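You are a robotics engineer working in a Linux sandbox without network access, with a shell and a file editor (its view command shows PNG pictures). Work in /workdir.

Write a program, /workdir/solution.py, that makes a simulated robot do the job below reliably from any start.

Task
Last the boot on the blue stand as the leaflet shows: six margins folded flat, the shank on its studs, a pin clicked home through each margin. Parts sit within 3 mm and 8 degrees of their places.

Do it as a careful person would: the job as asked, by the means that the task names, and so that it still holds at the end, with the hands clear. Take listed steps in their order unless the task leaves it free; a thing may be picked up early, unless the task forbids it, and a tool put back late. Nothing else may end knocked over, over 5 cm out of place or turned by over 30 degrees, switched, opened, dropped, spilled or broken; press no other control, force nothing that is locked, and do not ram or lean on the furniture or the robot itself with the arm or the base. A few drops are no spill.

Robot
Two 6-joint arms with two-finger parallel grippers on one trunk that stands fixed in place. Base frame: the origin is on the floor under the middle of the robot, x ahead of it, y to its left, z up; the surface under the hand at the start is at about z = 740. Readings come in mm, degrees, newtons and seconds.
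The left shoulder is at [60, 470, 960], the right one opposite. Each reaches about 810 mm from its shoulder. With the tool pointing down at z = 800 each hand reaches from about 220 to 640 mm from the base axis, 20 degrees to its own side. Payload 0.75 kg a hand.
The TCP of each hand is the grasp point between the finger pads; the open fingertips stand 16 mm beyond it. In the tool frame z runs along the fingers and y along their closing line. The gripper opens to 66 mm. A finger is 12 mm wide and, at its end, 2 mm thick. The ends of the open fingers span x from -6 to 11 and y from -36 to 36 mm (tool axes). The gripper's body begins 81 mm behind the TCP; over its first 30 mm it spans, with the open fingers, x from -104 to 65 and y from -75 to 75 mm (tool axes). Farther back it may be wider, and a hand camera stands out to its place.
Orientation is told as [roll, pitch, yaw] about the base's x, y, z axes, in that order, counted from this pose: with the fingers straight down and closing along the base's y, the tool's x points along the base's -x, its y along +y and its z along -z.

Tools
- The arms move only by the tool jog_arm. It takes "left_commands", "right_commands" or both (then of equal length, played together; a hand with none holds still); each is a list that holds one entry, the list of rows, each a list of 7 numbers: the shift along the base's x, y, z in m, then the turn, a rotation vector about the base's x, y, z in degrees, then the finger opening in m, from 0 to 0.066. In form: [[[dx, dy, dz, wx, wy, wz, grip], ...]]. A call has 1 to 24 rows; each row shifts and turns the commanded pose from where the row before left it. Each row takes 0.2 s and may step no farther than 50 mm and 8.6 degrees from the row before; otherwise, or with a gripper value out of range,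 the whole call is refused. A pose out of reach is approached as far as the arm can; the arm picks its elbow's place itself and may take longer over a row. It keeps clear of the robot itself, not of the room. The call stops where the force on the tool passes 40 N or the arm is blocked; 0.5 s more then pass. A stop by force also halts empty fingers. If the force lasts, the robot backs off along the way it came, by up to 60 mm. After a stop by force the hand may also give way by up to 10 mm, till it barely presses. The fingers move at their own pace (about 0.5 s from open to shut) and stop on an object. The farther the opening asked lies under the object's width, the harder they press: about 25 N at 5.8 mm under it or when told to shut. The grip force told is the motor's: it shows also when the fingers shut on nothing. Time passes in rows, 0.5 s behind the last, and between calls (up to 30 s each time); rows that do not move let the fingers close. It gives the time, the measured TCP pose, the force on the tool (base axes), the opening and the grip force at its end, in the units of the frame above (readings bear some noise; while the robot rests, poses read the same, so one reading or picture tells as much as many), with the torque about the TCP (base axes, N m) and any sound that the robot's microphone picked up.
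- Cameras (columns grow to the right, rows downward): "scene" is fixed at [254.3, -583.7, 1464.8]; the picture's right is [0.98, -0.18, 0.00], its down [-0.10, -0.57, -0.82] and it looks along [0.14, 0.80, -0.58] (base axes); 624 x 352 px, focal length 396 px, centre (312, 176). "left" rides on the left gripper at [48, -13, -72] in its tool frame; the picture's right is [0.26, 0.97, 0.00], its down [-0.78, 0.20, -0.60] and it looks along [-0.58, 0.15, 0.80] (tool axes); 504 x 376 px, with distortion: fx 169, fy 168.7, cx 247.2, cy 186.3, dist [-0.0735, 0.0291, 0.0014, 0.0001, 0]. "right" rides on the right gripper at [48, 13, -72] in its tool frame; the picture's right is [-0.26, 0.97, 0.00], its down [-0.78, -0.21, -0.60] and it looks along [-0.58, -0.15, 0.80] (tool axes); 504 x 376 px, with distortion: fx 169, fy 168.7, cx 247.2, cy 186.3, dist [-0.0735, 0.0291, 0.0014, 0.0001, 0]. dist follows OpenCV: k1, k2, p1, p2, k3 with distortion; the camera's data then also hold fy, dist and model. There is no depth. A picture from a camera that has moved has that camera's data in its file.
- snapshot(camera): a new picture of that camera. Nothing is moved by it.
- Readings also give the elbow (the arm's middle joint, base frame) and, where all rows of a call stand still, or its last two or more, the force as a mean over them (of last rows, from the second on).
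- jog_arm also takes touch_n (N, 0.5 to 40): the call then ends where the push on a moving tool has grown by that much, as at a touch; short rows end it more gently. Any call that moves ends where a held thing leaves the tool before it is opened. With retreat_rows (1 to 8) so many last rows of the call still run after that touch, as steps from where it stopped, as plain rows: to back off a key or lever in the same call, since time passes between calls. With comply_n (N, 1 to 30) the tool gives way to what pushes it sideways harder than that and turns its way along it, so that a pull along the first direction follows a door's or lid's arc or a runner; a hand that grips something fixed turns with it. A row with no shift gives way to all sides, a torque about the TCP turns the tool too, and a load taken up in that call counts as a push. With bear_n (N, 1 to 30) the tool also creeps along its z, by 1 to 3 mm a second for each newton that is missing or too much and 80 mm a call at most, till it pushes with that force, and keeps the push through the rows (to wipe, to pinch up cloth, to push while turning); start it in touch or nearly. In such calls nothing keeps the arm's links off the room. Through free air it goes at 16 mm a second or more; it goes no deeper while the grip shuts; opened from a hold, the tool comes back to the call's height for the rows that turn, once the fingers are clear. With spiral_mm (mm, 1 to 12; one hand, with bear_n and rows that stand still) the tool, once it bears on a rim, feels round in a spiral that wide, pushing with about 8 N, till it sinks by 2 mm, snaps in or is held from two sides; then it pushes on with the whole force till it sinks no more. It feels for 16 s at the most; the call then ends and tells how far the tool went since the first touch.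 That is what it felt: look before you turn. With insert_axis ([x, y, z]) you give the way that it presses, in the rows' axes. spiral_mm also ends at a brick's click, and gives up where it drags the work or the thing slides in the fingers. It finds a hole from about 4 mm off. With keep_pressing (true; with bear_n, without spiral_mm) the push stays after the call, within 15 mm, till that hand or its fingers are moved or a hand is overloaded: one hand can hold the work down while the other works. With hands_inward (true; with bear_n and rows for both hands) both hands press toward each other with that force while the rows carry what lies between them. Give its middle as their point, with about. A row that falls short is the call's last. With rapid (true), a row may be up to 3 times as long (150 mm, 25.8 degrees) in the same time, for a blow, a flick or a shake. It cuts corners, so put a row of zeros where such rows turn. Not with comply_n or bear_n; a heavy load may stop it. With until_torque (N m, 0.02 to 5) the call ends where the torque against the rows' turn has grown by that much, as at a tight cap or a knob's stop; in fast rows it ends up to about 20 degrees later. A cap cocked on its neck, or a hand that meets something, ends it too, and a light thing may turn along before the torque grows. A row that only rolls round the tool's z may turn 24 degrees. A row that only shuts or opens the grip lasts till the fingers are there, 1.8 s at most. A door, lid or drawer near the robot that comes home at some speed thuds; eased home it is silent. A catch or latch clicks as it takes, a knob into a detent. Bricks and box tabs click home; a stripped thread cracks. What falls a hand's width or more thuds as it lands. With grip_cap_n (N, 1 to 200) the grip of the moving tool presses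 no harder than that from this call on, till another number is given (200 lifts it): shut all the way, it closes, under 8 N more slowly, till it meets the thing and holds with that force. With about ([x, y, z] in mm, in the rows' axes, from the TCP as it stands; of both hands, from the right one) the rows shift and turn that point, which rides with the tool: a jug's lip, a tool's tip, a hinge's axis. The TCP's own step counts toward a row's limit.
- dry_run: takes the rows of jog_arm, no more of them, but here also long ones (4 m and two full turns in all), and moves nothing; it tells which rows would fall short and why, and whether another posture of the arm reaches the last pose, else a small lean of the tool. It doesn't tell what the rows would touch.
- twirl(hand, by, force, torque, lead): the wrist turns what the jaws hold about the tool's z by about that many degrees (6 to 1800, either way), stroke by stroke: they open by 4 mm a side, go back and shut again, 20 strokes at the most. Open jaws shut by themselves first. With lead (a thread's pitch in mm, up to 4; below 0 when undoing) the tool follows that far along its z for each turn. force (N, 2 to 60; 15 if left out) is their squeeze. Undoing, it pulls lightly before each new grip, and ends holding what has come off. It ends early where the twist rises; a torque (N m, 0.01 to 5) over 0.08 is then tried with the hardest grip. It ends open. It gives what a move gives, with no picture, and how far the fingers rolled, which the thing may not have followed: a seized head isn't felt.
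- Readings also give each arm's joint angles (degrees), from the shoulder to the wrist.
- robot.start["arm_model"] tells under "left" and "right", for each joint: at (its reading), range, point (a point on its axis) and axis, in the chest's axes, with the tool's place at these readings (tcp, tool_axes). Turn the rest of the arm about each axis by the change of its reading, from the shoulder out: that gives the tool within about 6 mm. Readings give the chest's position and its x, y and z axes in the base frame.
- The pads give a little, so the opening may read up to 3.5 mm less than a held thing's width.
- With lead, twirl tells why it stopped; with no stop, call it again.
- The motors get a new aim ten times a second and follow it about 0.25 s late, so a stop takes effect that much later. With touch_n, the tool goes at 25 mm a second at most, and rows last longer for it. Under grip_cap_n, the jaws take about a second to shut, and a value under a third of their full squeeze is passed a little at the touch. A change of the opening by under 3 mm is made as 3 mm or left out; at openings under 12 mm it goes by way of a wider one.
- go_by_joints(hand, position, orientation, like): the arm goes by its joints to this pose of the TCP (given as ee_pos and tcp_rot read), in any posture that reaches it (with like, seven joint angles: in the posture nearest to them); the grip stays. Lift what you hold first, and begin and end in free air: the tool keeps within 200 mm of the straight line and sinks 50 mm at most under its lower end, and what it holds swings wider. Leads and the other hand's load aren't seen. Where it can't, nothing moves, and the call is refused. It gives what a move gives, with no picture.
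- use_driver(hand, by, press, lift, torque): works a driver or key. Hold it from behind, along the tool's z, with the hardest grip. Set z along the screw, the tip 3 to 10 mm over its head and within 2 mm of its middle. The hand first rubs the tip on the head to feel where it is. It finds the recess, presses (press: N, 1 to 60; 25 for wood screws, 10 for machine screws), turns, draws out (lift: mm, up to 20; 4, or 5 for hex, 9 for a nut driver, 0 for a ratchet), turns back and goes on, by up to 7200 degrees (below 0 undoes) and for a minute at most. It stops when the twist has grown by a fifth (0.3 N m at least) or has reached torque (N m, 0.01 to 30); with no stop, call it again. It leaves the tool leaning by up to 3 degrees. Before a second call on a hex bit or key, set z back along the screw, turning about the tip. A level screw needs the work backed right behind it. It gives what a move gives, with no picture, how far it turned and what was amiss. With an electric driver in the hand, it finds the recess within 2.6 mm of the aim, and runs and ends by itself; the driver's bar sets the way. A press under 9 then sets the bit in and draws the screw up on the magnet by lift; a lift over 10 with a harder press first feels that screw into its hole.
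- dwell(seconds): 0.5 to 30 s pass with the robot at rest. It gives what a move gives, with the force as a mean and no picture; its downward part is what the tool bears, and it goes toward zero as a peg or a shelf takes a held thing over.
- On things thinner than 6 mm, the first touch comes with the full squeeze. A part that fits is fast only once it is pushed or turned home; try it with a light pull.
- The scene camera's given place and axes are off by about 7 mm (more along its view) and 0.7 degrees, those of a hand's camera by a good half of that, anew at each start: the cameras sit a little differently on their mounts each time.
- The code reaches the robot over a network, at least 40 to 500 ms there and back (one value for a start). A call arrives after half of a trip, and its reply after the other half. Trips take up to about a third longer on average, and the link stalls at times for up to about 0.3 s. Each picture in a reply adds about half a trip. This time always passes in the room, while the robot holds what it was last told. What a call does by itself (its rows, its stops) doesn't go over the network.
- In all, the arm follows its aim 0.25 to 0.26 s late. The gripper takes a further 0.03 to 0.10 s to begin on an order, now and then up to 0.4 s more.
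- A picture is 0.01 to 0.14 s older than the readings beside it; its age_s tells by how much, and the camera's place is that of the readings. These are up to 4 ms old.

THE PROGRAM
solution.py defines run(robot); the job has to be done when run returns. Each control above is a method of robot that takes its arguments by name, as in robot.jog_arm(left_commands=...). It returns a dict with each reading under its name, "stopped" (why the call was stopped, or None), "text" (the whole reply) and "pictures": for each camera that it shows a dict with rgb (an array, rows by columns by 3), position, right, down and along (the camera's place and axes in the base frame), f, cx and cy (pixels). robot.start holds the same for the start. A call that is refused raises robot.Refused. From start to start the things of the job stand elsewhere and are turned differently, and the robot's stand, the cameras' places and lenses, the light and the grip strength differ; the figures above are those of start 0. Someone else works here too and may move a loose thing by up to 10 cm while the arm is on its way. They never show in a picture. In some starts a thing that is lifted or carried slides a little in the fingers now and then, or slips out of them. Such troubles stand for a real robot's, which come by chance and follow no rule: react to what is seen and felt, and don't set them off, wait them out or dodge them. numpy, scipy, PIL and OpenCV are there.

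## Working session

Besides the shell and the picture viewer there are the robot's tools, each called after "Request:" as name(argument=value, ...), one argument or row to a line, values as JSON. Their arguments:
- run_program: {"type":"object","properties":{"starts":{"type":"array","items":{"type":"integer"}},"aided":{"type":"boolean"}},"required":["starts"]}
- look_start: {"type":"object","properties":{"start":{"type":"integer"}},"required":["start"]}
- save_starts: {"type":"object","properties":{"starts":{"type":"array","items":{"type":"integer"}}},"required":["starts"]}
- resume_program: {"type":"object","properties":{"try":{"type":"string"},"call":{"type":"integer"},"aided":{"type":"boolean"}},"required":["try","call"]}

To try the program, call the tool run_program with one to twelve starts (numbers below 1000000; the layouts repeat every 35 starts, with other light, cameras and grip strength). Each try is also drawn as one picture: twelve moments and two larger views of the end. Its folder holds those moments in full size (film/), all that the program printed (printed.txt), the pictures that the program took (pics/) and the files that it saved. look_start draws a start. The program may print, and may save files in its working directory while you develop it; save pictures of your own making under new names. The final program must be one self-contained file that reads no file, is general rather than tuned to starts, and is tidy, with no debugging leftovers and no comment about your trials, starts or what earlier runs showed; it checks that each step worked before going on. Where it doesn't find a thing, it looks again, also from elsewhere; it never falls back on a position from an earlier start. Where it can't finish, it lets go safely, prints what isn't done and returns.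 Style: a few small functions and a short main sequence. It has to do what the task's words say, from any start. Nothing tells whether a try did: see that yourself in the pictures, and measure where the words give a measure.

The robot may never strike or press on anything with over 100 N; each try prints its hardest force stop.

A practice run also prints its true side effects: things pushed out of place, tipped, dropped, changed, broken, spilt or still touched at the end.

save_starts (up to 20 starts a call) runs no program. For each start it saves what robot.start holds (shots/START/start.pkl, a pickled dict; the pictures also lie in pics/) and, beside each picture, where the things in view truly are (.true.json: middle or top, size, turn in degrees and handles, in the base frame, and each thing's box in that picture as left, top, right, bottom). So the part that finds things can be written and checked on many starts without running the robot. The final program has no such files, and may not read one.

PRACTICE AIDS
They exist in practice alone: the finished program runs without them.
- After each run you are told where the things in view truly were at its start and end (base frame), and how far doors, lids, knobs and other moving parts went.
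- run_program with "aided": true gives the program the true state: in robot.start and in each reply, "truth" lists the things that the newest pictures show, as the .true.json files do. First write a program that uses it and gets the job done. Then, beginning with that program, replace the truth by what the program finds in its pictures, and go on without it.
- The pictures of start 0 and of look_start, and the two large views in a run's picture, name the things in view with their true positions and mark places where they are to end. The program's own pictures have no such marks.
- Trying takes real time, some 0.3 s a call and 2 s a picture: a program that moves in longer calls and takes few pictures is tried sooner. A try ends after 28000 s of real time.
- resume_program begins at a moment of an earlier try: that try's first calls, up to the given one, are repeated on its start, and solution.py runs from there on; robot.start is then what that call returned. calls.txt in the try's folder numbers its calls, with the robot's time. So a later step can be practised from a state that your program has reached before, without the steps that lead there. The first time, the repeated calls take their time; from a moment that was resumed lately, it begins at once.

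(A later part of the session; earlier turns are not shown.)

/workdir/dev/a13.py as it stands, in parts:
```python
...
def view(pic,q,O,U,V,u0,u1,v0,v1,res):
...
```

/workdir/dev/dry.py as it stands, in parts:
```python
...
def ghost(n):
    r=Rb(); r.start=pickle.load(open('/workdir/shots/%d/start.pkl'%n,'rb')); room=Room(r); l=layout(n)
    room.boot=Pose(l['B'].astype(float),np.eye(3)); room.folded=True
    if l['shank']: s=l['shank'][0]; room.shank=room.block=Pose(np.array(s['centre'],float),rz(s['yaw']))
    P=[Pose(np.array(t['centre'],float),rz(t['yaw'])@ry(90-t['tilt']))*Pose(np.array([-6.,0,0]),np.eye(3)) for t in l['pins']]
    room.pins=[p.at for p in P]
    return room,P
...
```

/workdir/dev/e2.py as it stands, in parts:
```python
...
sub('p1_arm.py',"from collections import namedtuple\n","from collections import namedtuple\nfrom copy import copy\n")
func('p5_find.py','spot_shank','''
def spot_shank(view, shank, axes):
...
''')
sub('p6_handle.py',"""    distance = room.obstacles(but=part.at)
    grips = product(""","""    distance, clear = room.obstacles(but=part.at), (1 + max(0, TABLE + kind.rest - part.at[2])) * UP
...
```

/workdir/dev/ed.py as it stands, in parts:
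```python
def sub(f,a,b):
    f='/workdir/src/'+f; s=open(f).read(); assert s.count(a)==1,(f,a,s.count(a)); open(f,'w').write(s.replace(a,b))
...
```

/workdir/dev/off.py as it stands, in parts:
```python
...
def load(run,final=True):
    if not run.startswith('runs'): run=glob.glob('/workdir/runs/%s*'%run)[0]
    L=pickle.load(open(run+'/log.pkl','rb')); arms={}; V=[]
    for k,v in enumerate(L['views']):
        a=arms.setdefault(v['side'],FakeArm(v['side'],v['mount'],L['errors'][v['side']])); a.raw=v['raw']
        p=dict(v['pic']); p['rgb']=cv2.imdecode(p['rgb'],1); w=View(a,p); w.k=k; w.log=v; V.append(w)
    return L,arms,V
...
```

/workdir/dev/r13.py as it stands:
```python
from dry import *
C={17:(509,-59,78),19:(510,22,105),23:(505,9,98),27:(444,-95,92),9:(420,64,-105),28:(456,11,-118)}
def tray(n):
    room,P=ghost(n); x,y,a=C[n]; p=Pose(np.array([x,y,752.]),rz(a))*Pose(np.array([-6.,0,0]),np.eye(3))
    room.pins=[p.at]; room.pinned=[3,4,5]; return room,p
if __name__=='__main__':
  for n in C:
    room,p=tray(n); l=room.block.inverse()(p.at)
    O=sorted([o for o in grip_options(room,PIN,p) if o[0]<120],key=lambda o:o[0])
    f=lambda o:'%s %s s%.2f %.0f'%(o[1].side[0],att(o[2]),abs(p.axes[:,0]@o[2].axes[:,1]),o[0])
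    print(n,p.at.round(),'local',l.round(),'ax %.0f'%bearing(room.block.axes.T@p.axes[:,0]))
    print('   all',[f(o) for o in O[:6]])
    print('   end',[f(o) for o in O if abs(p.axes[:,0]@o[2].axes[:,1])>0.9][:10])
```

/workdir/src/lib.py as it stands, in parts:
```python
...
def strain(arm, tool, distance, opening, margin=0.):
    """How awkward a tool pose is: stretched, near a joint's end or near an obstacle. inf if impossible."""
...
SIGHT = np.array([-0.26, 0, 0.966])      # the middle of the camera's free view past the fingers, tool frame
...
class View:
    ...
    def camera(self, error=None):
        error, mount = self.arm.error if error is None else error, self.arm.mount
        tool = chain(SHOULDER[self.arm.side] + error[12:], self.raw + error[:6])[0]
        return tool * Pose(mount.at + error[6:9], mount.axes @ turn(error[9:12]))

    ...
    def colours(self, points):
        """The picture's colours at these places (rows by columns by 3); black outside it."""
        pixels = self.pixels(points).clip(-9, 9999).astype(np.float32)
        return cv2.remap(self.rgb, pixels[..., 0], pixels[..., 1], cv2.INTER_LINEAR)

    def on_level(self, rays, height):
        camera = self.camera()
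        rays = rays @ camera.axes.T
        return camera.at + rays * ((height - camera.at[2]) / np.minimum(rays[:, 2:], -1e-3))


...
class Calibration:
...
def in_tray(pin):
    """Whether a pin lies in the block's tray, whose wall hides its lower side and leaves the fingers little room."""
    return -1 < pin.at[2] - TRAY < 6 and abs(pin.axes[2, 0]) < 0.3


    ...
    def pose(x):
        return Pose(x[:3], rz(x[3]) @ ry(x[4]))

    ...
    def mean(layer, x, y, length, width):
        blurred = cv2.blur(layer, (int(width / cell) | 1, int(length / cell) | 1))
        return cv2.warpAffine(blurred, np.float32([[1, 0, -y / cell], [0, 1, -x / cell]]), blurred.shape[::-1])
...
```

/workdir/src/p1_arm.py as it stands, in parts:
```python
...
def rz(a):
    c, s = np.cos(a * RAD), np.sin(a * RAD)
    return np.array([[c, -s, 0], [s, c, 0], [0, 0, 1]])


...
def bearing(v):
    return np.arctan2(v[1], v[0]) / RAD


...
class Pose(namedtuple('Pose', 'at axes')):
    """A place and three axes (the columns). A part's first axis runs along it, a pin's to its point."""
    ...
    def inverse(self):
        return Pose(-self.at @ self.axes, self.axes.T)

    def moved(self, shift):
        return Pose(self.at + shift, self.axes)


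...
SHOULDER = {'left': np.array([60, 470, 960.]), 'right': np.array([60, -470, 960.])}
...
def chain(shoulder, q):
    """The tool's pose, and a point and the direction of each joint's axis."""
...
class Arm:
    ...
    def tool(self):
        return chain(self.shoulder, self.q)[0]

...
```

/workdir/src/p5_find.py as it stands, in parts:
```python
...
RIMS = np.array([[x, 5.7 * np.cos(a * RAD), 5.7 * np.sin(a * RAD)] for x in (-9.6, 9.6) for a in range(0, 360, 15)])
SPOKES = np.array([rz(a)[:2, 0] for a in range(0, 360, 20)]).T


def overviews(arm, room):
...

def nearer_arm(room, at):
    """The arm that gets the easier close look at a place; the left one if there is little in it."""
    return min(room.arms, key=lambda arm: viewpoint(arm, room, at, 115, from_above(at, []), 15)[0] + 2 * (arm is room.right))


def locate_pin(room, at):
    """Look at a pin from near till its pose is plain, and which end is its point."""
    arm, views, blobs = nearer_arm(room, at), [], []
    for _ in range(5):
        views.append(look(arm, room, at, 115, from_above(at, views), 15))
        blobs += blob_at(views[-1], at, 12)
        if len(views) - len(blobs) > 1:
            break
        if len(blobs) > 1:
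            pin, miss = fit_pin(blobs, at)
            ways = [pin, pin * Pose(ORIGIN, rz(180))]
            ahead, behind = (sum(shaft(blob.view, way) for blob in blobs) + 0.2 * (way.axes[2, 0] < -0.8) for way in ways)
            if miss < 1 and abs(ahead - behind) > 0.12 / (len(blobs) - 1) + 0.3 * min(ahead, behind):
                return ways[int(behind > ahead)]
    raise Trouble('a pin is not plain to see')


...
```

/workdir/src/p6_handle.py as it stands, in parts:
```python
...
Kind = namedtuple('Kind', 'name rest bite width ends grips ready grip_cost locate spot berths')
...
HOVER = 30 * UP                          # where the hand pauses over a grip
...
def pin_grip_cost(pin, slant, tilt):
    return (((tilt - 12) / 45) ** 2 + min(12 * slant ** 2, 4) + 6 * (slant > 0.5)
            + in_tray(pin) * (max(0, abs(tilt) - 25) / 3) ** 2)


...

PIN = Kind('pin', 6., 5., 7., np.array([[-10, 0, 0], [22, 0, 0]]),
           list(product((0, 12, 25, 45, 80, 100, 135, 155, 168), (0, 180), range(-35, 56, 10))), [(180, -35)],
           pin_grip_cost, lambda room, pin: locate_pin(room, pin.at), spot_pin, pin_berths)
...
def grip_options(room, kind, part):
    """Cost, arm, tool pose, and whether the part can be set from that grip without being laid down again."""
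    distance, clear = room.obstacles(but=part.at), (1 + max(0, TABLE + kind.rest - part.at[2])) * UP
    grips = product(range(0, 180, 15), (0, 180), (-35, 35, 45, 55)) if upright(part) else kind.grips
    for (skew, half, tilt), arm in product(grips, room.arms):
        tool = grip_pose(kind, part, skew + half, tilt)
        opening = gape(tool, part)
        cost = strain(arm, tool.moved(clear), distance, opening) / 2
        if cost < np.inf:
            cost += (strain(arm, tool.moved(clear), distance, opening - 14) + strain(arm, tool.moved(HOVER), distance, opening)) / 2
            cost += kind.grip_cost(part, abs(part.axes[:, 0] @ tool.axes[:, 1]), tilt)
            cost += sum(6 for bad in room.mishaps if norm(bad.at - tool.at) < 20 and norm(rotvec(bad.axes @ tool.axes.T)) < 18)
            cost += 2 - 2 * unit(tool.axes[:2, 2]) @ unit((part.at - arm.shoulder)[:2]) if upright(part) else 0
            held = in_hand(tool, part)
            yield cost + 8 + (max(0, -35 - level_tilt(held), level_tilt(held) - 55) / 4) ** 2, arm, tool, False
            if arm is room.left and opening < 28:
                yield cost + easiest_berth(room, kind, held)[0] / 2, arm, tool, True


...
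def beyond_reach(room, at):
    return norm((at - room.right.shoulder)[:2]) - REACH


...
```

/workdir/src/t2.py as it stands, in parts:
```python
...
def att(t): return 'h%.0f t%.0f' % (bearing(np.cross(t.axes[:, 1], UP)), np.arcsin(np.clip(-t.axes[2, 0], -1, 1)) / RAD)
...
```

```bash
cd /workdir/dev && cat > r15.py <<'E'
from off import *
import time
RING = np.array([rz(a)[:2, 0] / np.abs(rz(a)[:2, 0]).max() for a in range(0, 360, 6)])
def block_outline(grow):
    flat = RING * [52 + grow, 75 + grow] + [0, -45]
    return np.vstack([np.c_[flat, np.full(len(flat), -22)], np.c_[flat, np.where(flat[:, 1] < -48, -2, -16)]])
def wood(colours):
    return (-np.diff(colours).max(-1) / (colours[..., 0] + 20)).clip(0, 0.15) / 0.15
def spot_block(views, block, steps=(6,2,0.7)):
    for step in steps:
        poses = [block * Pose(step * np.array([x, y, 0]), rz(step * a * 0.6)) for x, y, a in product(range(-4, 5), repeat=3)]
        inner, outer = (np.array([pose(outline) for pose in poses]) for outline in (block_outline(-step-1), block_outline(step+1)))
        score = sum(wood(view.colours(inner)) - wood(view.colours(outer)) for view in views).mean(1)
        block = poses[score.argmax()]
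    return block, score.max()/len(views)
rng=np.random.default_rng(0)
if __name__=='__main__':
  for run in sys.argv[1:]:
    L,arms,V=load(run); k=0
    while k<len(V)-1:
        a,b=V[k],V[k+1]; k+=1
        if not (a.log['by']==b.log['by']=='look<locate_pin'): continue
        k+=1
        T=[t for t in (a.log['truth'] or [])+(b.log['truth'] or []) if t['name']=='pin block']
        if not T: continue
        B=Pose(np.r_[T[0]['centre'][:2],762.],rz(T[0]['yaw']))*Pose(np.array([0,45.,0]),np.eye(3))
        c=a.camera(); aim=a.on_level((c.axes.T@(c.axes@a.arm.mount.axes.T@SIGHT))[None],746)[0]; l=B.inverse()(aim)
        if abs(l[0])>100 or abs(l[1]+45)>125: continue
        t=time.time(); out=[]
        for _ in range(2):
            r,s=spot_block([a,b],B*Pose(np.r_[rng.uniform(-18,18,2),0],rz(rng.uniform(-9,9))))
            d=B.inverse()*r; out.append('%s %.1f s%.2f'%(d([0,-45,0])[:2].round(1)+[0,45],bearing(d.axes[:,0]),s))
        print(run,a.k,l[:2].round(),out,'%.1fs'%(time.time()-t))
E
python r15.py 034_start133 034_start157 034_start117 034_start159 034_start163 034_start132 034_start114 034_start106 033_start122 033_start124 033_start93 033_start128 | awk 'NR<9 || !/start133/' | cut -c1-170
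```

```text
034_start133 70 [-54.  44.] ['[-0.5  6.3] -0.3 s0.32', '[-0.3  6.4] -0.1 s0.32'] 0.3s
034_start133 113 [-33. -26.] ['[-0.5  4.8] -0.4 s0.38', '[-0.7  4.9] -0.6 s0.38'] 0.3s
034_start133 116 [-26. -27.] ['[ 3.9 -1.2] -0.2 s0.48', '[ 4.  -1.3] -0.4 s0.49'] 0.3s
034_start133 131 [-20. -38.] ['[ 5.1 -0.6] -0.5 s0.43', '[ 4.9 -1. ] -0.5 s0.43'] 0.3s
034_start133 134 [-20. -43.] ['[ 4.9 -0.3] 0.6 s0.42', '[ 4.5 -0.6] 0.4 s0.43'] 0.3s
034_start133 137 [-21. -41.] ['[4.3 0. ] 0.3 s0.44', '[ 4.1 -0.1] 0.2 s0.44'] 0.3s
034_start133 140 [-21. -41.] ['[ 5.1 -0.2] 0.3 s0.43', '[ 4.8 -0.7] 0.0 s0.42'] 0.3s
034_start133 143 [-19. -37.] ['[5.  0.8] 0.1 s0.37', '[4.8 1.3] -0.2 s0.37'] 0.3s
034_start157 60 [100. -74.] ['[-0.6 -3.3] -0.1 s0.20', '[-0.6 -3.3] -0.5 s0.20'] 0.3s
034_start157 76 [-35.  33.] ['[-1.8 -0.8] -0.2 s0.35', '[-1.4 -1.1] -0.2 s0.34'] 0.3s
034_start157 91 [-37. -53.] ['[-3.3 -3.5] -0.7 s0.35', '[-3.2 -3.2] -0.8 s0.35'] 0.3s
034_start117 36 [ -92. -156.] ['[-2.7  0.3] 2.1 s0.14', '[-2.4  0. ] 1.2 s0.14'] 0.3s
034_start117 52 [  50. -145.] ['[-0.1 -0.9] -0.8 s0.23', '[-0.1 -1.1] -0.7 s0.23'] 0.3s
034_start117 55 [ 99. -79.] ['[-0.7 -2.5] -0.3 s0.19', '[-0.6 -2.2] -0.5 s0.19'] 0.3s
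034_start117 74 [  97. -152.] ['[-1.7 -1.7] 1.8 s0.15', '[-1.6 -1.4] 1.7 s0.15'] 0.3s
034_start117 82 [ 100. -117.] ['[-2.6 -0.8] -0.4 s0.22', '[-2.7 -0.6] -0.4 s0.22'] 0.3s
034_start117 84 [  91. -114.] ['[-2.2  0.7] 0.0 s0.20', '[-2.2  0.6] 0.2 s0.21'] 0.3s
034_start117 89 [-65. -23.] ['[-1.5  1.1] 0.2 s0.30', '[-0.6  0.9] -0.7 s0.30'] 0.4s
034_start117 92 [-86. -16.] ['[-1.9  0.5] 0.2 s0.31', '[-1.9  0. ] 0.1 s0.31'] 0.3s
034_start117 100 [-10.  72.] ['[-2.3 -0.3] -1.0 s0.34', '[-2.2  0.3] -0.5 s0.34'] 0.3s
034_start159 87 [  56. -167.] ['[-1.5 -2. ] 0.0 s0.16', '[ 2.4 -2.9] -2.6 s0.12'] 0.3s
034_start159 96 [  54. -164.] ['[-0.5 -2.1] -1.6 s0.15', '[-2.2 -1.9] 0.7 s0.17'] 0.3s
034_start159 102 [33. 32.] ['[-2.  -2.6] 1.1 s0.36', '[-2.  -2.2] 0.5 s0.35'] 0.3s
034_start159 110 [-25. -38.] ['[-2.1 -2.8] -0.4 s0.41', '[-2.5 -2.4] -0.3 s0.42'] 0.3s
034_start163 47 [ -32. -158.] ['[-3.6  1.9] 1.4 s0.19', '[-3.3  1.5] 0.0 s0.19'] 0.3s
034_start163 69 [ -87. -132.] ['[-6.7  2. ] -0.6 s0.17', '[-6.6  2.5] 0.5 s0.16'] 0.3s
034_start163 93 [  88. -124.] ['[-2.8  2.1] 0.5 s0.30', '[-2.8  2.1] 0.3 s0.30'] 0.3s
034_start163 101 [ 87. -22.] ['[-2.2  4.5] 0.0 s0.21', '[-2.3  3.8] 0.4 s0.20'] 0.4s
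034_start163 104 [ -83. -144.] ['[-6.3  2.3] 0.6 s0.21', '[-6.5  2.1] 0.6 s0.21'] 0.3s
034_start163 109 [-25. -31.] ['[-3.1  4.1] 0.3 s0.37', '[-3.   3.8] -0.2 s0.38'] 0.3s
034_start163 112 [ -72. -138.] ['[-1.9  1.7] -0.4 s0.19', '[-1.8  1.7] -0.5 s0.19'] 0.3s
034_start132 39 [ -92. -152.] ['[-1.2 -5.8] -1.3 s0.13', '[-2.4 -6.5] 0.6 s0.13'] 0.3s
034_start132 71 [   7. -168.] ['[-7. -4.] 1.0 s0.13', '[-7.  -3.7] 0.2 s0.13'] 0.3s
034_start132 84 [ 29. -44.] ['[-1.8 -1.2] 0.6 s0.41', '[-1.4 -1.5] 0.6 s0.41'] 0.3s
034_start132 87 [ -25. -162.] ['[-3.5 -3.8] 0.6 s0.22', '[-3.4 -4. ] 0.9 s0.22'] 0.3s
034_start114 59 [  97. -136.] ['[-1.  -4.8] 0.2 s0.27', '[-0.9 -4.6] 0.2 s0.27'] 0.3s
034_start114 82 [64. 57.] ['[-0.1 -4. ] -0.1 s0.31', '[ 0.  -4.4] 0.3 s0.31'] 0.4s
034_start114 90 [-36. -41.] ['[-1.1 -4.4] -0.2 s0.36', '[-1.1 -4.6] -0.2 s0.36'] 0.3s
034_start114 93 [-37. -40.] ['[-2.  -3.6] -0.4 s0.36', '[-1.6 -3.9] -0.5 s0.35'] 0.3s
034_start106 36 [-78. -47.] ['[-1.8  0.5] 0.4 s0.27', '[-2.1  0.9] 1.1 s0.26'] 0.3s
034_start106 52 [ 1. 40.] ['[-1.7 -1.2] -0.0 s0.33', '[-1.5 -1. ] -0.1 s0.33'] 0.3s
033_start122 68 [-26. -46.] ['[-2.1 -2.6] 0.1 s0.34', '[-2.1 -2.1] 0.1 s0.34'] 0.3s
033_start122 71 [-33. -57.] ['[-1.5 -3. ] -0.6 s0.35', '[-1.6 -2.8] -0.4 s0.35'] 0.3s
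033_start122 84 [ 38. -36.] ['[-0.2 -0.1] 0.6 s0.34', '[-0.3 -0.6] 0.0 s0.34'] 0.3s
033_start122 87 [ 40. -34.] ['[ 0.  -0.7] 0.3 s0.34', '[ 0.1 -1.1] 0.5 s0.34'] 0.3s
033_start122 90 [ 35. -35.] ['[ 0.2 -1.2] 0.4 s0.35', '[-0.1 -1.9] -0.0 s0.35'] 0.3s
033_start122 97 [-43.  30.] ['[-0.8 -1.5] 0.9 s0.34', '[-0.7 -1.6] 0.5 s0.34'] 0.3s
033_start124 133 [  55. -166.] ['[-1.2 -2.8] 0.3 s0.17', '[-1.2 -2.5] -0.5 s0.17'] 0.3s
033_start124 141 [  52. -164.] ['[-0.9 -2.8] -0.8 s0.17', '[-0.2 -2.5] -1.7 s0.16'] 0.3s
033_start124 146 [-22. -36.] ['[-1.8 -2.9] -0.4 s0.36', '[-1.7 -2.5] -0.2 s0.36'] 0.3s
033_start124 150 [-30. -36.] ['[-2.9 -3.1] 0.4 s0.41', '[-2.8 -3.3] 0.0 s0.42'] 0.3s
033_start124 153 [-26. -38.] ['[-2.6 -2.5] 0.2 s0.39', '[-2.6 -2.5] -0.2 s0.39'] 0.3s
033_start124 156 [-23. -39.] ['[-2.1 -2.1] -0.0 s0.37', '[-2.  -2.2] -0.2 s0.37'] 0.3s
033_start124 159 [-22. -35.] ['[-2.  -3.2] -0.6 s0.36', '[-2.1 -2.7] 0.5 s0.38'] 0.3s
033_start124 162 [-40. -20.] ['[-2.4 -3. ] 0.0 s0.42', '[-2.4 -2.8] -0.1 s0.42'] 0.3s
033_start124 177 [-30. -37.] ['[-2.4 -3.5] -0.0 s0.40', '[-2.9 -2.8] -0.1 s0.41'] 0.3s
033_start124 180 [ -89. -132.] ['[-0.2 -3. ] -0.1 s0.20', '[-0.5 -3.2] -0.3 s0.20'] 0.3s
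033_start124 185 [29. 49.] ['[-0.6 -2.5] 0.6 s0.38', '[-0.8 -2.7] 0.6 s0.37'] 0.3s
033_start93 85 [ -40. -157.] ['[-5.1  1.1] 0.8 s0.20', '[-5.   1.5] 1.2 s0.19'] 0.3s
033_start93 95 [  87. -129.] ['[-3.8  1.1] 0.3 s0.18', '[-4.  1.] 0.5 s0.18'] 0.3s
033_start93 107 [-19. -37.] ['[-4.5  2.8] 0.6 s0.35', '[-4.4  2.6] 0.1 s0.35'] 0.3s
033_start93 110 [-18. -38.] ['[-4.3  2.6] 0.1 s0.35', '[-4.4  2.4] -0.0 s0.35'] 0.3s
033_start93 113 [-19. -37.] ['[-5.   2.3] 0.2 s0.35', '[-4.6  2.1] 0.2 s0.35'] 0.3s
033_start93 132 [   2. -162.] ['[-4.5  1.9] 0.8 s0.24', '[-4.3  1.8] 0.8 s0.24'] 0.3s
033_start93 138 [ 82. -39.] ['[-3.4  4.3] -0.1 s0.20', '[-3.3  4.1] 0.6 s0.19'] 0.3s
033_start128 62 [ -36. -167.] ['[-2.6 -0.2] -0.2 s0.16', '[-2.9 -0.4] -0.0 s0.16'] 0.3s
033_start128 76 [  92. -123.] ['[-1.4 -1.1] 0.3 s0.19', '[-1.1 -0.9] 0.2 s0.19'] 0.3s
033_start128 84 [-25. -30.] ['[-2.6  0.4] 0.2 s0.38', '[-2.5  1. ] 0.5 s0.38'] 0.3s
033_start128 86 [-28. -42.] ['[-2.5  7. ] 1.4 s0.22', '[-3.1  7.1] -0.3 s0.22'] 0.3s
033_start128 102 [ 88. -20.] ['[-2.2  2.9] 0.2 s0.21', '[-1.7  2.5] 0.3 s0.22'] 0.3s
033_start128 105 [ -74. -152.] ['[-1.7  0.3] 0.4 s0.17', '[-1.7  0.3] 0.9 s0.17'] 0.3s
033_start128 115 [-28. -32.] ['[-2.5  0.4] 0.3 s0.36', '[-2.5  0.4] 0.5 s0.35'] 0.3s
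033_start128 117 [-24. -40.] ['[-2.8  1.2] -0.9 s0.24', '[-2.6  0.9] -0.2 s0.25'] 0.3s
033_start128 120 [-31. -28.] ['[-3.3  1. ] -0.2 s0.35', '[-3.4  1. ] 0.4 s0.35'] 0.3s
033_start128 124 [-28. -29.] ['[-2.9  1.4] -0.1 s0.36', '[-3.1  1.3] 0.0 s0.36'] 0.3s
```

```bash
cd /workdir && cp -r src src_v5 && cd dev && python - <<'E'
from ed import *
sub('p5_find.py','''SPOKES = np.array([rz(a)[:2, 0] for a in range(0, 360, 20)]).T
''','''SPOKES = np.array([rz(a)[:2, 0] for a in range(0, 360, 20)]).T
SQUARE = np.array([rz(a)[:2, 0] / np.abs(rz(a)[:2, 0]).max() for a in range(0, 360, 6)])
''')
sub('p5_find.py','''def nearer_arm(room, at):''','''def block_outline(grow):
    """Points round the block's foot and round its top."""
    x, y = (SQUARE * [52 + grow, 75 + grow] + [0, -45]).T
    return np.vstack([np.c_[x, y, np.full(len(x), -22)], np.c_[x, y, np.where(y < -48, -2, -16)]])


def woodiness(colours):
    return (-np.diff(colours).max(-1) / (colours[..., 0] + 20) / 0.15).clip(0, 1)


def spot_block(views, block):
    """The block's pose as these pictures correct it, if they show enough of its outline."""
    seen = block
    for step in (6, 2, 0.7):
        poses = [seen * Pose(step * np.array([x, y, 0]), rz(0.6 * step * spin)) for x, y, spin in product(range(-4, 5), repeat=3)]
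        inner, outer = (np.array([pose(outline) for pose in poses]) for outline in (block_outline(-step - 1), block_outline(step + 1)))
        scores = np.mean([woodiness(view.colours(inner)) - woodiness(view.colours(outer)) for view in views], (0, 2))
        seen = poses[scores.argmax()]
    return seen if scores.max() > 0.18 else block


def nearer_arm(room, at):''')
sub('p5_find.py','''                return ways[int(behind > ahead)]''','''                room.block = room.block and spot_block(views, room.block)
                return ways[int(behind > ahead)]''')
sub('p6_handle.py','''min(12 * slant ** 2, 4) + 6 * (slant > 0.5)
''','''min(12 * slant ** 2, 4) + 6 * (slant > 0.5) + 5 * (0.8 < slant < 0.95)
''')
sub('p6_handle.py',"PIN = Kind('pin', 6., 5., 7.,","PIN = Kind('pin', 6., 5., 9.,")
sub('p6_handle.py',"(0, 12, 25, 45, 80, 100, 135, 155, 168)","(0, 12, 25, 45, 65, 80, 100, 115, 135, 155, 168)")
sub('p6_handle.py','''            cost += (strain(arm, tool.moved(clear), distance, opening - 14) + strain(arm, tool.moved(HOVER), distance, opening)) / 2
''','''            closing = np.linspace(opening, 20 if opening > 40 else 12, 4)[1:]
            cost += max(strain(arm, tool.moved(clear), distance, width) for width in closing) / 2
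            cost += strain(arm, tool.moved(HOVER), distance, opening) / 2
''')
E
cd .. && ./mk.sh src/t2.py && cd dev && python r13.py && cat > r16.py <<'E'
from dry import *
for n in map(int,sys.argv[1:]):
    room,P=ghost(n); later=copy(room); later.pinned=[3,4,5,0,1]
    for p in P:
        if p.at[0]>room.boot.at[0]-10 and beyond_reach(room,p.at)>-25:
            out=[]
            for r in (room,later):
                o=min(grip_options(r,PIN,p),key=lambda o:o[0],default=None)
                out.append('%s%s %s %.0f'%(o[1].side[0],'!'*o[3],att(o[2]),o[0]) if o and o[0]<1e9 else 'none')
            print(n,p.at.round(),'rel',(p.at-room.boot.at)[:2].round(),'beyond %.0f'%beyond_reach(room,p.at),out,flush=True)
E
(python r16.py $(seq 0 17) > /tmp/a.txt & python r16.py $(seq 18 34) > /tmp/b.txt; wait); cat /tmp/a.txt /tmp/b.txt
```

```text
17 [508. -65. 752.] local [ 45. -35. -10.] ax 168
   all ['r h-2 t25 s0.98 20', 'r h178 t-25 s0.98 20', 'r h178 t-15 s0.98 24', 'r h-2 t15 s0.98 25', 'r h13 t25 s0.91 26', 'r h-167 t-15 s0.91 28']
   end ['r h-2 t25 s0.98 20', 'r h178 t-25 s0.98 20', 'r h178 t-15 s0.98 24', 'r h-2 t15 s0.98 25', 'r h13 t25 s0.91 26', 'r h-167 t-15 s0.91 28', 'r h13 t15 s0.91 28', 'r h-167 t-25 s0.91 28', 'r h-2 t35 s0.98 30', 'r h178 t-35 s0.98 31']
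19 [512.  16. 752.] local [-25. -33. -10.] ax -172
   all ['l h-175 t-25 s0.98 28', 'l h5 t25 s0.98 31', 'l h5 t35 s0.98 34', 'l h-175 t-35 s0.98 35', 'r h25 t25 s0.98 36', 'r h-155 t-25 s0.98 38']
   end ['l h-175 t-25 s0.98 28', 'l h5 t25 s0.98 31', 'l h5 t35 s0.98 34', 'l h-175 t-35 s0.98 35', 'r h25 t25 s0.98 36', 'r h-155 t-25 s0.98 38', 'r h-175 t-35 s0.98 42', 'r h5 t35 s0.98 42', 'r h25 t35 s0.98 49', 'r h-155 t-35 s0.98 55']
23 [506.   3. 752.] local [-23. -37. -10.] ax -172
   all ['l h-2 t25 s0.98 29', 'l h178 t-25 s0.98 30', 'l h-2 t35 s0.98 42', 'l h178 t-35 s0.98 49', 'r h-2 t35 s0.98 49', 'r h178 t-35 s0.98 55']
   end ['l h-2 t25 s0.98 29', 'l h178 t-25 s0.98 30', 'l h-2 t35 s0.98 42', 'l h178 t-35 s0.98 49', 'r h-2 t35 s0.98 49', 'r h178 t-35 s0.98 55', 'l h-2 t45 s0.98 92', 'r h-2 t45 s0.98 97']
27 [ 444. -101.  752.] local [ 30. -37. -10.] ax 178
   all ['r h12 t5 s0.98 18', 'r h-168 t-5 s0.98 18', 'r h12 t15 s0.98 18', 'r h-8 t5 s0.98 19', 'r h172 t5 s0.98 20', 'r h-168 t5 s0.98 20']
   end ['r h12 t5 s0.98 18', 'r h-168 t-5 s0.98 18', 'r h12 t15 s0.98 18', 'r h-8 t5 s0.98 19', 'r h172 t5 s0.98 20', 'r h-168 t5 s0.98 20', 'r h-8 t-5 s0.98 20', 'r h-168 t-15 s0.98 20', 'r h172 t-5 s0.98 21', 'r h12 t-5 s0.98 21']
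9 [422.  70. 752.] local [-37. -34. -10.] ax -15
   all ['l h10 t15 s0.91 25', 'l h-5 t5 s0.98 26', 'l h-170 t-15 s0.91 26', 'l h10 t25 s0.91 26', 'l h175 t-5 s0.98 26', 'l h175 t5 s0.98 27']
   end ['l h10 t15 s0.91 25', 'l h-5 t5 s0.98 26', 'l h-170 t-15 s0.91 26', 'l h10 t25 s0.91 26', 'l h175 t-5 s0.98 26', 'l h175 t5 s0.98 27', 'l h-5 t-5 s0.98 27', 'l h-170 t-5 s0.91 27', 'l h10 t5 s0.91 29', 'l h-170 t-25 s0.91 30']
28 [459.  16. 752.] local [-36. -34. -10.] ax -28
   all ['r h17 t25 s0.71 26', 'l h-3 t25 s0.91 27', 'r h-163 t-25 s0.71 27', 'l h177 t-25 s0.91 27', 'l h17 t25 s0.71 29', 'l h-163 t-25 s0.71 31']
   end ['l h-3 t25 s0.91 27', 'l h177 t-25 s0.91 27', 'r h177 t-25 s0.91 32', 'r h-3 t25 s0.91 32', 'l h177 t-15 s0.91 33', 'l h-3 t15 s0.91 34', 'l h-3 t35 s0.91 39', 'r h177 t-15 s0.91 41', 'l h177 t-5 s0.91 42', 'r h-3 t35 s0.91 43']
0 [574. 121. 746.] rel [ 111. -153.] beyond 98 ['l! h77 t-35 22', 'l h-66 t15 25']
1 [558.  80. 746.] rel [  95. -194.] beyond 57 ['l h-83 t25 25', 'l h-28 t15 28']
4 [592. -44. 746.] rel [ 129. -268.] beyond -3 ['r h59 t45 11', 'r h59 t45 11']
7 [510.  34. 748.] rel [  -3. -190.] beyond -9 ['l h-3 t45 30', 'l h-3 t45 30']
10 [583. -62. 746.] rel [ 121. -236.] beyond -21 ['r h79 t55 14', 'r h79 t55 14']
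11 [588. -46. 746.] rel [ 125. -220.] beyond -8 ['r h80 t55 18', 'r h80 t55 18']
13 [530.  66. 746.] rel [ 117. -208.] beyond 28 ['l! h-174 t-35 3', 'l! h-174 t-35 3']
14 [484.  72. 746.] rel [  72. -152.] beyond 3 ['r h70 t45 14', 'r h70 t45 14']
14 [535.  91. 746.] rel [ 122. -133.] beyond 50 ['l h-108 t35 20', 'l h-108 t25 21']
15 [531.  44. 746.] rel [  68. -180.] beyond 12 ['r h26 t45 14', 'r h26 t45 14']
15 [541.   7. 746.] rel [  79. -217.] beyond -7 ['r h22 t45 11', 'r h22 t45 11']
17 [589.  61. 746.] rel [  76. -163.] beyond 64 ['none', 'none']
19 [645.  67. 746.] rel [ 132. -157.] beyond 109 ['none', 'none']
19 [504.  20. 752.] rel [  -8. -204.] beyond -23 ['l h3 t25 26', 'l h3 t25 26']
20 [546.  -9. 746.] rel [  83. -183.] beyond -15 ['r h75 t45 12', 'r h75 t45 12']
24 [579. -24. 746.] rel [ 116. -198.] beyond -1 ['r h67 t55 14', 'r h67 t55 14']
28 [646. 184. 746.] rel [183. -40.] beyond 193 ['l h-41 t35 11', 'l h-53 t35 11']
28 [585. -53. 746.] rel [ 122. -277.] beyond -15 ['r h12 t45 10', 'r h12 t45 10']
29 [538. -13. 746.] rel [ 125. -337.] beyond -24 ['l h-62 t45 12', 'l h-62 t45 12']
31 [487.  68. 746.] rel [  75. -156.] beyond 2 ['r h67 t45 13', 'r h67 t45 13']
```

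```bash
cd /workdir/dev && python - <<'E'
from ed import *
sub('p6_handle.py','''            + in_tray(pin) * (max(0, abs(tilt) - 25) / 3) ** 2)''','''            + in_tray(pin) * (12 * (slant < 0.8) + (max(0, abs(tilt) - 25) / 3) ** 2))''')
E
cd .. && ./mk.sh src/t2.py && cd dev && cat r12.py && cat > r17.py <<'E'
from dry import *
room,P=ghost(17)
print(room.block.at, [p.at.round() for p in P])
others=[p.at for p in P if p.at[0]<560]
for x,y,a in [(579,13,90),(579,-25,90),(579,-50,90),(579,-70,90),(579,-90,90),(588,-25,90),(595,-25,90),(595,-50,90),(595,0,90),(595,-25,45),(595,-25,0),(595,-25,135)]:
    p=Pose(np.array([x,y,746.]),rz(a)); room.pins=others+[p.at]
    O=sorted(grip_options(room,PIN,p),key=lambda o:o[0])[:3]
    print(x,y,a,'beyond %.0f'%beyond_reach(room,p.at),['%s%s %s %.0f'%(o[1].side[0],'!'*o[3],att(o[2]),o[0]) for o in O])
E
python r17.py; grep -h 'survey\|rake' ../runs/03[123]*start{52,87,122}/printed.txt 2>/dev/null | cut -c1-230 | head -20
```

```text
from r9 import *
for n in (2,18,17,19,28):
    room,p=case(n); print(n,stranded_pins(room)); arm=room.right; sh=room.shank
    tools = [grip_pose(SHANK, sh, half, -42).moved(39 * rz(half) @ sh.axes[:, 0] - 3 * UP) for half in (0, 180)]
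    c,tool=cheapest(((strain(arm, tool.moved(6 * UP), room.obstacles(), 26), tool) for tool in tools),'x'); held=in_hand(tool,sh)
    end=max(held(SHANK.ends),key=lambda p:p[2]); t=time.time()
    O=sorted(stroke_options(room,p.at,end),key=lambda o:o[0])
    print('  ',round(c),end,[('%.0f'%c,att(t_),'behind %.0f'%norm((t_(end)-p.at)[:2]),(t_(end)+pull).round()[:2]) for c,t_,pull in O[:3]],time.time()-t)
print([ (n,len(stranded_pins(ghost(n)[0]))) for n in range(35) if stranded_pins(ghost(n)[0])])
[543. -20. 762.] [array([356., 186., 746.]), array([589.,  61., 746.]), array([ 495., -172.,  746.]), array([515., -60., 752.]), array([492.,  10., 770.]), array([ 473., -123.,  746.])]
579 13 90 beyond 24 ['r h25 t45 48', 'l h170 t-35 inf', 'l h-10 t45 inf']
579 -25 90 beyond -1 ['r h65 t45 41', 'r h65 t55 46', 'r h-115 t-35 47']
579 -50 90 beyond -17 ['r h10 t45 45', 'r h-170 t-35 48', 'r h10 t35 48']
579 -70 90 beyond -30 ['r h-10 t45 36', 'r h-10 t35 37', 'r h170 t-35 39']
579 -90 90 beyond -42 ['r h78 t55 10', 'r h78 t45 10', 'r h65 t45 11']
588 -25 90 beyond 6 ['r h65 t45 20', 'r h65 t55 23', 'r h-115 t-35 27']
595 -25 90 beyond 11 ['r h65 t45 17', 'r h65 t55 17', 'r h45 t45 26']
595 -50 90 beyond -5 ['r h78 t55 18', 'r h10 t45 23', 'r h78 t45 23']
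595 0 90 beyond 27 ['r h65 t55 18', 'r h65 t45 25', 'l h155 t-35 inf']
595 -25 45 beyond 11 ['r h57 t45 13', 'r h57 t55 15', 'r h20 t45 15']
595 -25 0 beyond 11 ['r h25 t45 16', 'r h12 t45 17', 'r h-155 t-35 20']
595 -25 135 beyond 11 ['r h35 t45 27', 'r h35 t35 28', 'r h20 t45 33']
[57 131s] survey v26 shank [540.2 -18.9 762. ] y-87 e0 pins [[590.0, 63.0, 747.0], [494.0, -172.0, 747.0], [473.0, -122.0, 745.0], [508.0, -64.0, 752.0], [491.0, 12.0, 769.0], [354.0, 187.0, 746.0]]
[67 166s] plan the shank cannot serve as a rake 1.5 h-89 t-42 [543. -71. 767.] ()
[84 193s] cheapest cost 14.0 (the rake does not reach the pin)
[84 193s] plan the rake does not reach the pin 14.0 h65 t68 [569.  48. 835.] (array([   9.06, -103.6 ,   -0.  ]),)
[172 379s] survey v47 shank [540.3 -20.9 762. ] y-87 e0 pins [[495.0, -172.0, 747.0], [581.0, 16.0, 747.0], [473.0, -122.0, 745.0], [508.0, -64.0, 753.0], [491.0, 12.0, 770.0], [354.0, 187.0, 746.0]]
[57 111s] survey v26 shank [539.3 -19.1 762. ] y-87 e0 pins [[588.0, 63.0, 747.0], [490.0, 12.0, 769.0], [493.0, -172.0, 746.0], [472.0, -122.0, 745.0], [507.0, -64.0, 752.0], [353.0, 186.0, 746.0]]
[152 261s] cheapest cost 14.5 (the rake does not reach the pin)
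[198 343s] rake [588.  63. 747.]
[237 416s] survey v44 shank [539.3 -19.1 762. ] y-87 e0 pins [[493.0, -172.0, 747.0], [472.0, -122.0, 746.0], [490.0, 12.0, 770.0], [580.0, 13.0, 747.0], [506.0, -64.0, 753.0], [354.0, 187.0, 747.0]]
[732 1298s] survey v111 shank [539.3 -19.1 762. ] y-87 e0 pins [[652.0, 2.0, 747.0]]
[770 1371s] survey v126 shank [539.3 -19.1 762. ] y-87 e0 pins [[652.0, 3.0, 747.0]]
[809 1447s] survey v141 shank [539.3 -19.1 762. ] y-87 e0 pins [[652.0, 2.0, 747.0]]
[846 1519s] survey v156 shank [539.3 -19.1 762. ] y-87 e0 pins [[652.0, 1.0, 746.0]]
[884 1590s] survey v171 shank [539.3 -19.1 762. ] y-87 e0 pins [[652.0, 2.0, 747.0]]
[922 1664s] survey v186 shank [539.3 -19.1 762. ] y-87 e0 pins [[653.0, 0.0, 746.0]]
[960 1740s] survey v201 shank [539.3 -19.1 762. ] y-87 e0 pins [[652.0, -1.0, 746.0]]
```

```bash
cd /workdir && grep '^\[\(1[3-9][0-9]\|2[0-3][0-9]\) ' runs/034_start157/printed.txt | grep -v best_shank | cut -c1-200; cd dev; cat > r18.py <<'E'
from off import *
L,arms,V=load(sys.argv[1]); a,b=int(sys.argv[2]),int(sys.argv[3]); pt=np.array(eval(sys.argv[4]),float)
for m in L['moves']:
    if a<=m['call']<=b:
        t=chain(SHOULDER[m['side']]+m['error'][12:],m['raw']+m['error'][:6])[0]
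        print(m['call'],m['side'][0],t(pt).round(1),'w%.1f'%m['width'],m['force'])
E
python r18.py 034_start157 158 197 '[34+48*np.cos(42*RAD),0,40.2+48*np.sin(42*RAD)]'; python r18.py 034_start117 212 221 TIP
```

```text
[135 238s] locate_shank v30 [541.6 -18.7 761. ] y-90 e0 TRUE [543.0, -20.0, 762.0] y-90.0 t0
[138 246s] spot_shank v31 by [-0.5  0.   0. ]
[158 264s] take right h-90 t-42 w11.9 held [34.   0.  40.2] a-138 TRUE [543.0, -20.0, 762.0] y-90.0 t0
[158 264s] cheapest cost 14.3 (the rake does not reach the pin)
[170 286s]   touch right [747.6, 745.0, 740.2, 740.1]
[180 306s]   touch right [739.6, 739.7]
[191 328s]   touch right [736.6, 736.5]
[196 340s] rake [588.  64. 746.]
[238 416s] survey v44 shank [539.1 -16.8 762. ] y-93 e0 pins [[493.0, -171.0, 746.0], [490.0, 12.0, 769.0], [472.0, -121.0, 746.0], [506.0, -64.0, 754.0], [353.0, 188.0, 746.0], [578.0, 13.0, 747.0]]
158 r [540.4  29.5 790. ] w11.9 [ 15.    8.2 -10.1]
159 r [544.2  53.4 845.5] w11.9 [ 2.4  0.6 -8.9]
160 r [588.3  52.4 772.2] w11.9 [-2.  -2.1  5.5]
161 r [588.   87.8 765.8] w11.9 [-15.7 -13.9   7.6]
162 r [585.9  88.2 763.5] w11.9 [-4.3 -2.6  6.2]
163 r [584.1  88.  759.8] w11.9 [ 18.2  15.  -12.5]
164 r [585.9  86.4 762.6] w11.9 [ 17.9  15.5 -13.6]
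165 r [587.   87.3 764.7] w11.9 [ 0.8 -0.3 -9.2]
166 r [587.2  89.7 751. ] w11.9 [-11.7 -11.3   8.7]
167 r [587.6  89.6 747.7] w11.9 [-10.5  -6.6   7.8]
168 r [587.5  89.6 745.1] w11.9 [-6.5 -6.3  6.9]
169 r [587.1  89.  740.3] w11.9 [-16.7 -13.7   9.2]
170 r [588.   89.7 740.2] w11.9 [-6.8 -6.6  8.1]
171 r [587.6  89.8 740.4] w11.9 [ 3.   2.3 -4.4]
172 r [591.   19.2 742.2] w11.9 [ 19.   12.4 -12. ]
173 r [592.5 -13.8 744.8] w11.9 [ 19.3  11.5 -11.5]
174 r [593.4 -13.3 746. ] w11.9 [10.4  5.3 -5.1]
175 r [592.5 -12.8 768.7] w11.9 [ 15.5   8.6 -11.4]
176 r [598.2  90.5 769.2] w11.9 [-16.  -14.5   8.6]
177 r [597.3  89.3 764.8] w11.9 [3.  1.  4.8]
178 r [597.4  89.8 745.9] w11.9 [-13.7 -12.    9.9]
179 r [596.6  89.2 739.7] w11.9 [-15.3 -13.1  10.3]
180 r [597.5  90.  739.8] w11.9 [-13.8 -12.4  13. ]
181 r [597.5  89.7 739.6] w11.9 [-4.3 -2.2 -0.5]
182 r [594.2  19.5 738.1] w11.9 [ 17.8  12.9 -12.3]
183 r [593.9 -15.3 739.3] w11.9 [ 17.6  11.1 -12. ]
184 r [593.1 -15.8 739.7] w11.9 [ 3.2  3.4 -3.4]
185 r [591.  -16.5 758. ] w11.9 [ 12.3   7.2 -10.5]
186 r [576.6  87.7 769.6] w11.9 [-14.3 -13.7   6.8]
187 r [575.1  87.1 767.6] w11.9 [-12.1  -8.3   7. ]
188 r [574.   86.  763.4] w11.9 [3.1 1.6 3.6]
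189 r [574.5  86.7 743.4] w11.9 [-12.7 -11.6  10.1]
190 r [573.6  86.1 736.7] w11.9 [-9.2 -9.2  8.4]
191 r [574.5  87.1 736.6] w11.9 [-14.3 -11.1  11.3]
192 r [574.3  86.8 736.6] w11.9 [-10.2  -8.1   1.4]
193 r [587.8  19.2 733.4] w11.9 [ 15.5  11.7 -12.9]
194 r [593.6 -15.4 733.5] w11.9 [ 17.3  11.  -11.8]
195 r [593.3 -15.1 733.6] w11.9 [-1.1 -0.9 -1.9]
196 r [591.9 -15.  751.6] w11.9 [ 16.3   9.5 -12.7]
197 r [503.5  31.7 837.8] w11.9 [-19.7  -8.8   2.8]
212 l [257.7  95.8 751.9] w26.5 [ 1.1 -2.2  4.3]
213 l [260.3  94.8 753.7] w26.5 [-7.2  7.   7. ]
214 l [260.8  93.4 744. ] w26.5 [-4.2  5.6  6.9]
215 l [261.4  93.  742.7] w26.9 [-4.7 11.4 14.6]
216 l [261.6  92.7 742.7] w27.3 [-6.7 14.4 21.8]
217 l [261.6  92.7 742.7] w27.4 [-7.6 15.3 14.4]
218 l [259.4  92.1 742.8] w14.6 [-0.2 -0.5 -0.5]
219 l [258.8  90.7 775.9] w10.4 [  6.5  -9.  -10.8]
220 l [371.3 112.7 986.4] w10.4 [-12.6   7.   -1.8]
221 l [440.5 169.3 955.8] w10.4 [ 2.7 -0.5  6.8]
```

```bash
cd /workdir && grep '^\[\(6[6-9][0-9]\|[7-9][0-9][0-9]\) ' runs/033_start122/printed.txt | grep -v 'best_shank' | cut -c1-200 | head -30; cat dev/r9.py | head -12; cat src/t3.py
```

```text
[666 1173s] locate_pin v94 [366.7 -81.3 745.2] y-95 e0 shaft [0.01, 0.03, 0.24, 0.25] TRUE [368.0, -88.0, 746.0] y-5.0 t90
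[669 1182s] spot_pin v95 by [-0.5  0.   0. ] 
[676 1190s]   touch left [739.7, 739.7]
[679 1194s] take left h85 t-35 w10.4 held [ 3.1  0.  12. ] a35 TRUE [368.0, -88.0, 746.0] y-5.0 t90
[682 1205s] spot_pin v96 by [ 0.2 -0.2  0. ] at [486.2 224.3 957.4] TRUE [488.0, 222.0, 958.0] y110.0 t1
[689 1213s] TEXT ['heard: snap']
[690 1214s]   depth -1.3
[690 1214s] pin_sinks True h-90 t55 from [0.5 0.3] to [0.2 0.5] 6:5.2 9:2.7 12:-1.2 12:-1.3
[700 1239s]   TROUBLE in locate_pin a pin is not plain to see
[732 1298s] survey v111 shank [539.3 -19.1 762. ] y-87 e0 pins [[652.0, 2.0, 747.0]]
[732 1298s] cheapest cost 12.4 (the right camera gets no view)
[734 1304s] cheapest cost 13.4 (the right camera gets no view)
[737 1312s] locate_pin v113 [653.5   1.8 746.3] y-96 e0 shaft [0.0, 0.0, 0.4, 0.0] TRUE [655.0, 6.0, 746.0] y174.0 t90
[737 1312s]   TROUBLE in cheapest no hand gets a grip on the pin
[758 1351s] cheapest cost 13.6 (the left camera gets no view)
[770 1371s] survey v126 shank [539.3 -19.1 762. ] y-87 e0 pins [[652.0, 3.0, 747.0]]
[770 1371s] cheapest cost 12.5 (the right camera gets no view)
[773 1378s] cheapest cost 13.5 (the right camera gets no view)
[776 1386s] locate_pin v128 [653.6   2.  746.3] y-98 e0 shaft [0.0, 0.0, 0.37, 0.0] TRUE [655.0, 6.0, 746.0] y174.0 t90
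[776 1386s]   TROUBLE in cheapest no hand gets a grip on the pin
[809 1447s] survey v141 shank [539.3 -19.1 762. ] y-87 e0 pins [[652.0, 2.0, 747.0]]
[809 1447s] cheapest cost 12.5 (the right camera gets no view)
[811 1452s] cheapest cost 13.5 (the right camera gets no view)
[814 1460s] locate_pin v143 [653.2   1.8 746.7] y-99 e0 shaft [0.0, 0.0, 0.44, 0.0] TRUE [655.0, 6.0, 746.0] y174.0 t90
[814 1460s]   TROUBLE in cheapest no hand gets a grip on the pin
[846 1519s] survey v156 shank [539.3 -19.1 762. ] y-87 e0 pins [[652.0, 1.0, 746.0]]
[846 1519s] cheapest cost 12.4 (the right camera gets no view)
[848 1524s] cheapest cost 13.4 (the right camera gets no view)
[851 1532s] locate_pin v158 [653.2   1.8 746.4] y-99 e0 shaft [0.0, 0.0, 0.41, 0.0] TRUE [655.0, 6.0, 746.0] y174.0 t90
[851 1532s]   TROUBLE in cheapest no hand gets a grip on the pin
from dry import *
CASES={2:(547,81,-146),18:(567,80,-76),17:(583,60,-174),19:(644,73,100),28:(641,188,139)}
def case(n):
    room,P=ghost(n); x,y,a=CASES[n]
    p=Pose(np.array([x,y,746.]),rz(a))*Pose(np.array([-6.,0,0]),np.eye(3))
    room.pins=[q for q in room.pins if norm(q-p.at)>15]+[p.at]
    return room,p
if __name__=='__main__':
  for n in CASES:
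    room,p=case(n)
    for d in ([0,0,0],[6,4,0]):
        O=sorted(grip_options(room,PIN,p.moved(d)),key=lambda o:o[0])
_rise = Arm.rise
def rise(s, height=30):
    if s.held and s.kind.name == 'shank' and s.side == 'right':
        end = max(s.held(SHANK.ends), key=lambda p: p[2]); note('stroke ended', s.tool(end).round(1), 'q', s.q.round(1))
    _rise(s, height)
    if s.held and s.kind.name == 'shank' and s.side == 'right':
        s.robot.snapshot(camera='left'); T = STATE['truth']; s.snap(); T = (T or []) + (STATE['truth'] or [])
        note(vk(), {(t['name'][-5:], tuple(t['centre']), t['yaw'], t['tilt']) for t in T if ('lasting pin' in t['name'] and t['centre'][0] > 500 and t['centre'][1] > -70) or 'shank' in t['name'] or 'block' in t['name']}, 'est', ps(s.tool * s.held))
Arm.rise = rise
_ch = cheapest
def cheapest(o, t):
    r = _ch(o, t)
    if 'rake' in t: note('plan', t, '%.1f' % r[0], att(r[1]), r[1].at.round(), r[2:])
    return r
def main(robot):
    room = Room(robot)
    persist(prepare, room, attempts=3)
    note('stranded', stranded_pins(room))
    persist(rake_in, room, attempts=4)
    free_hands(room); note('DONE')
run = guard(main)
```

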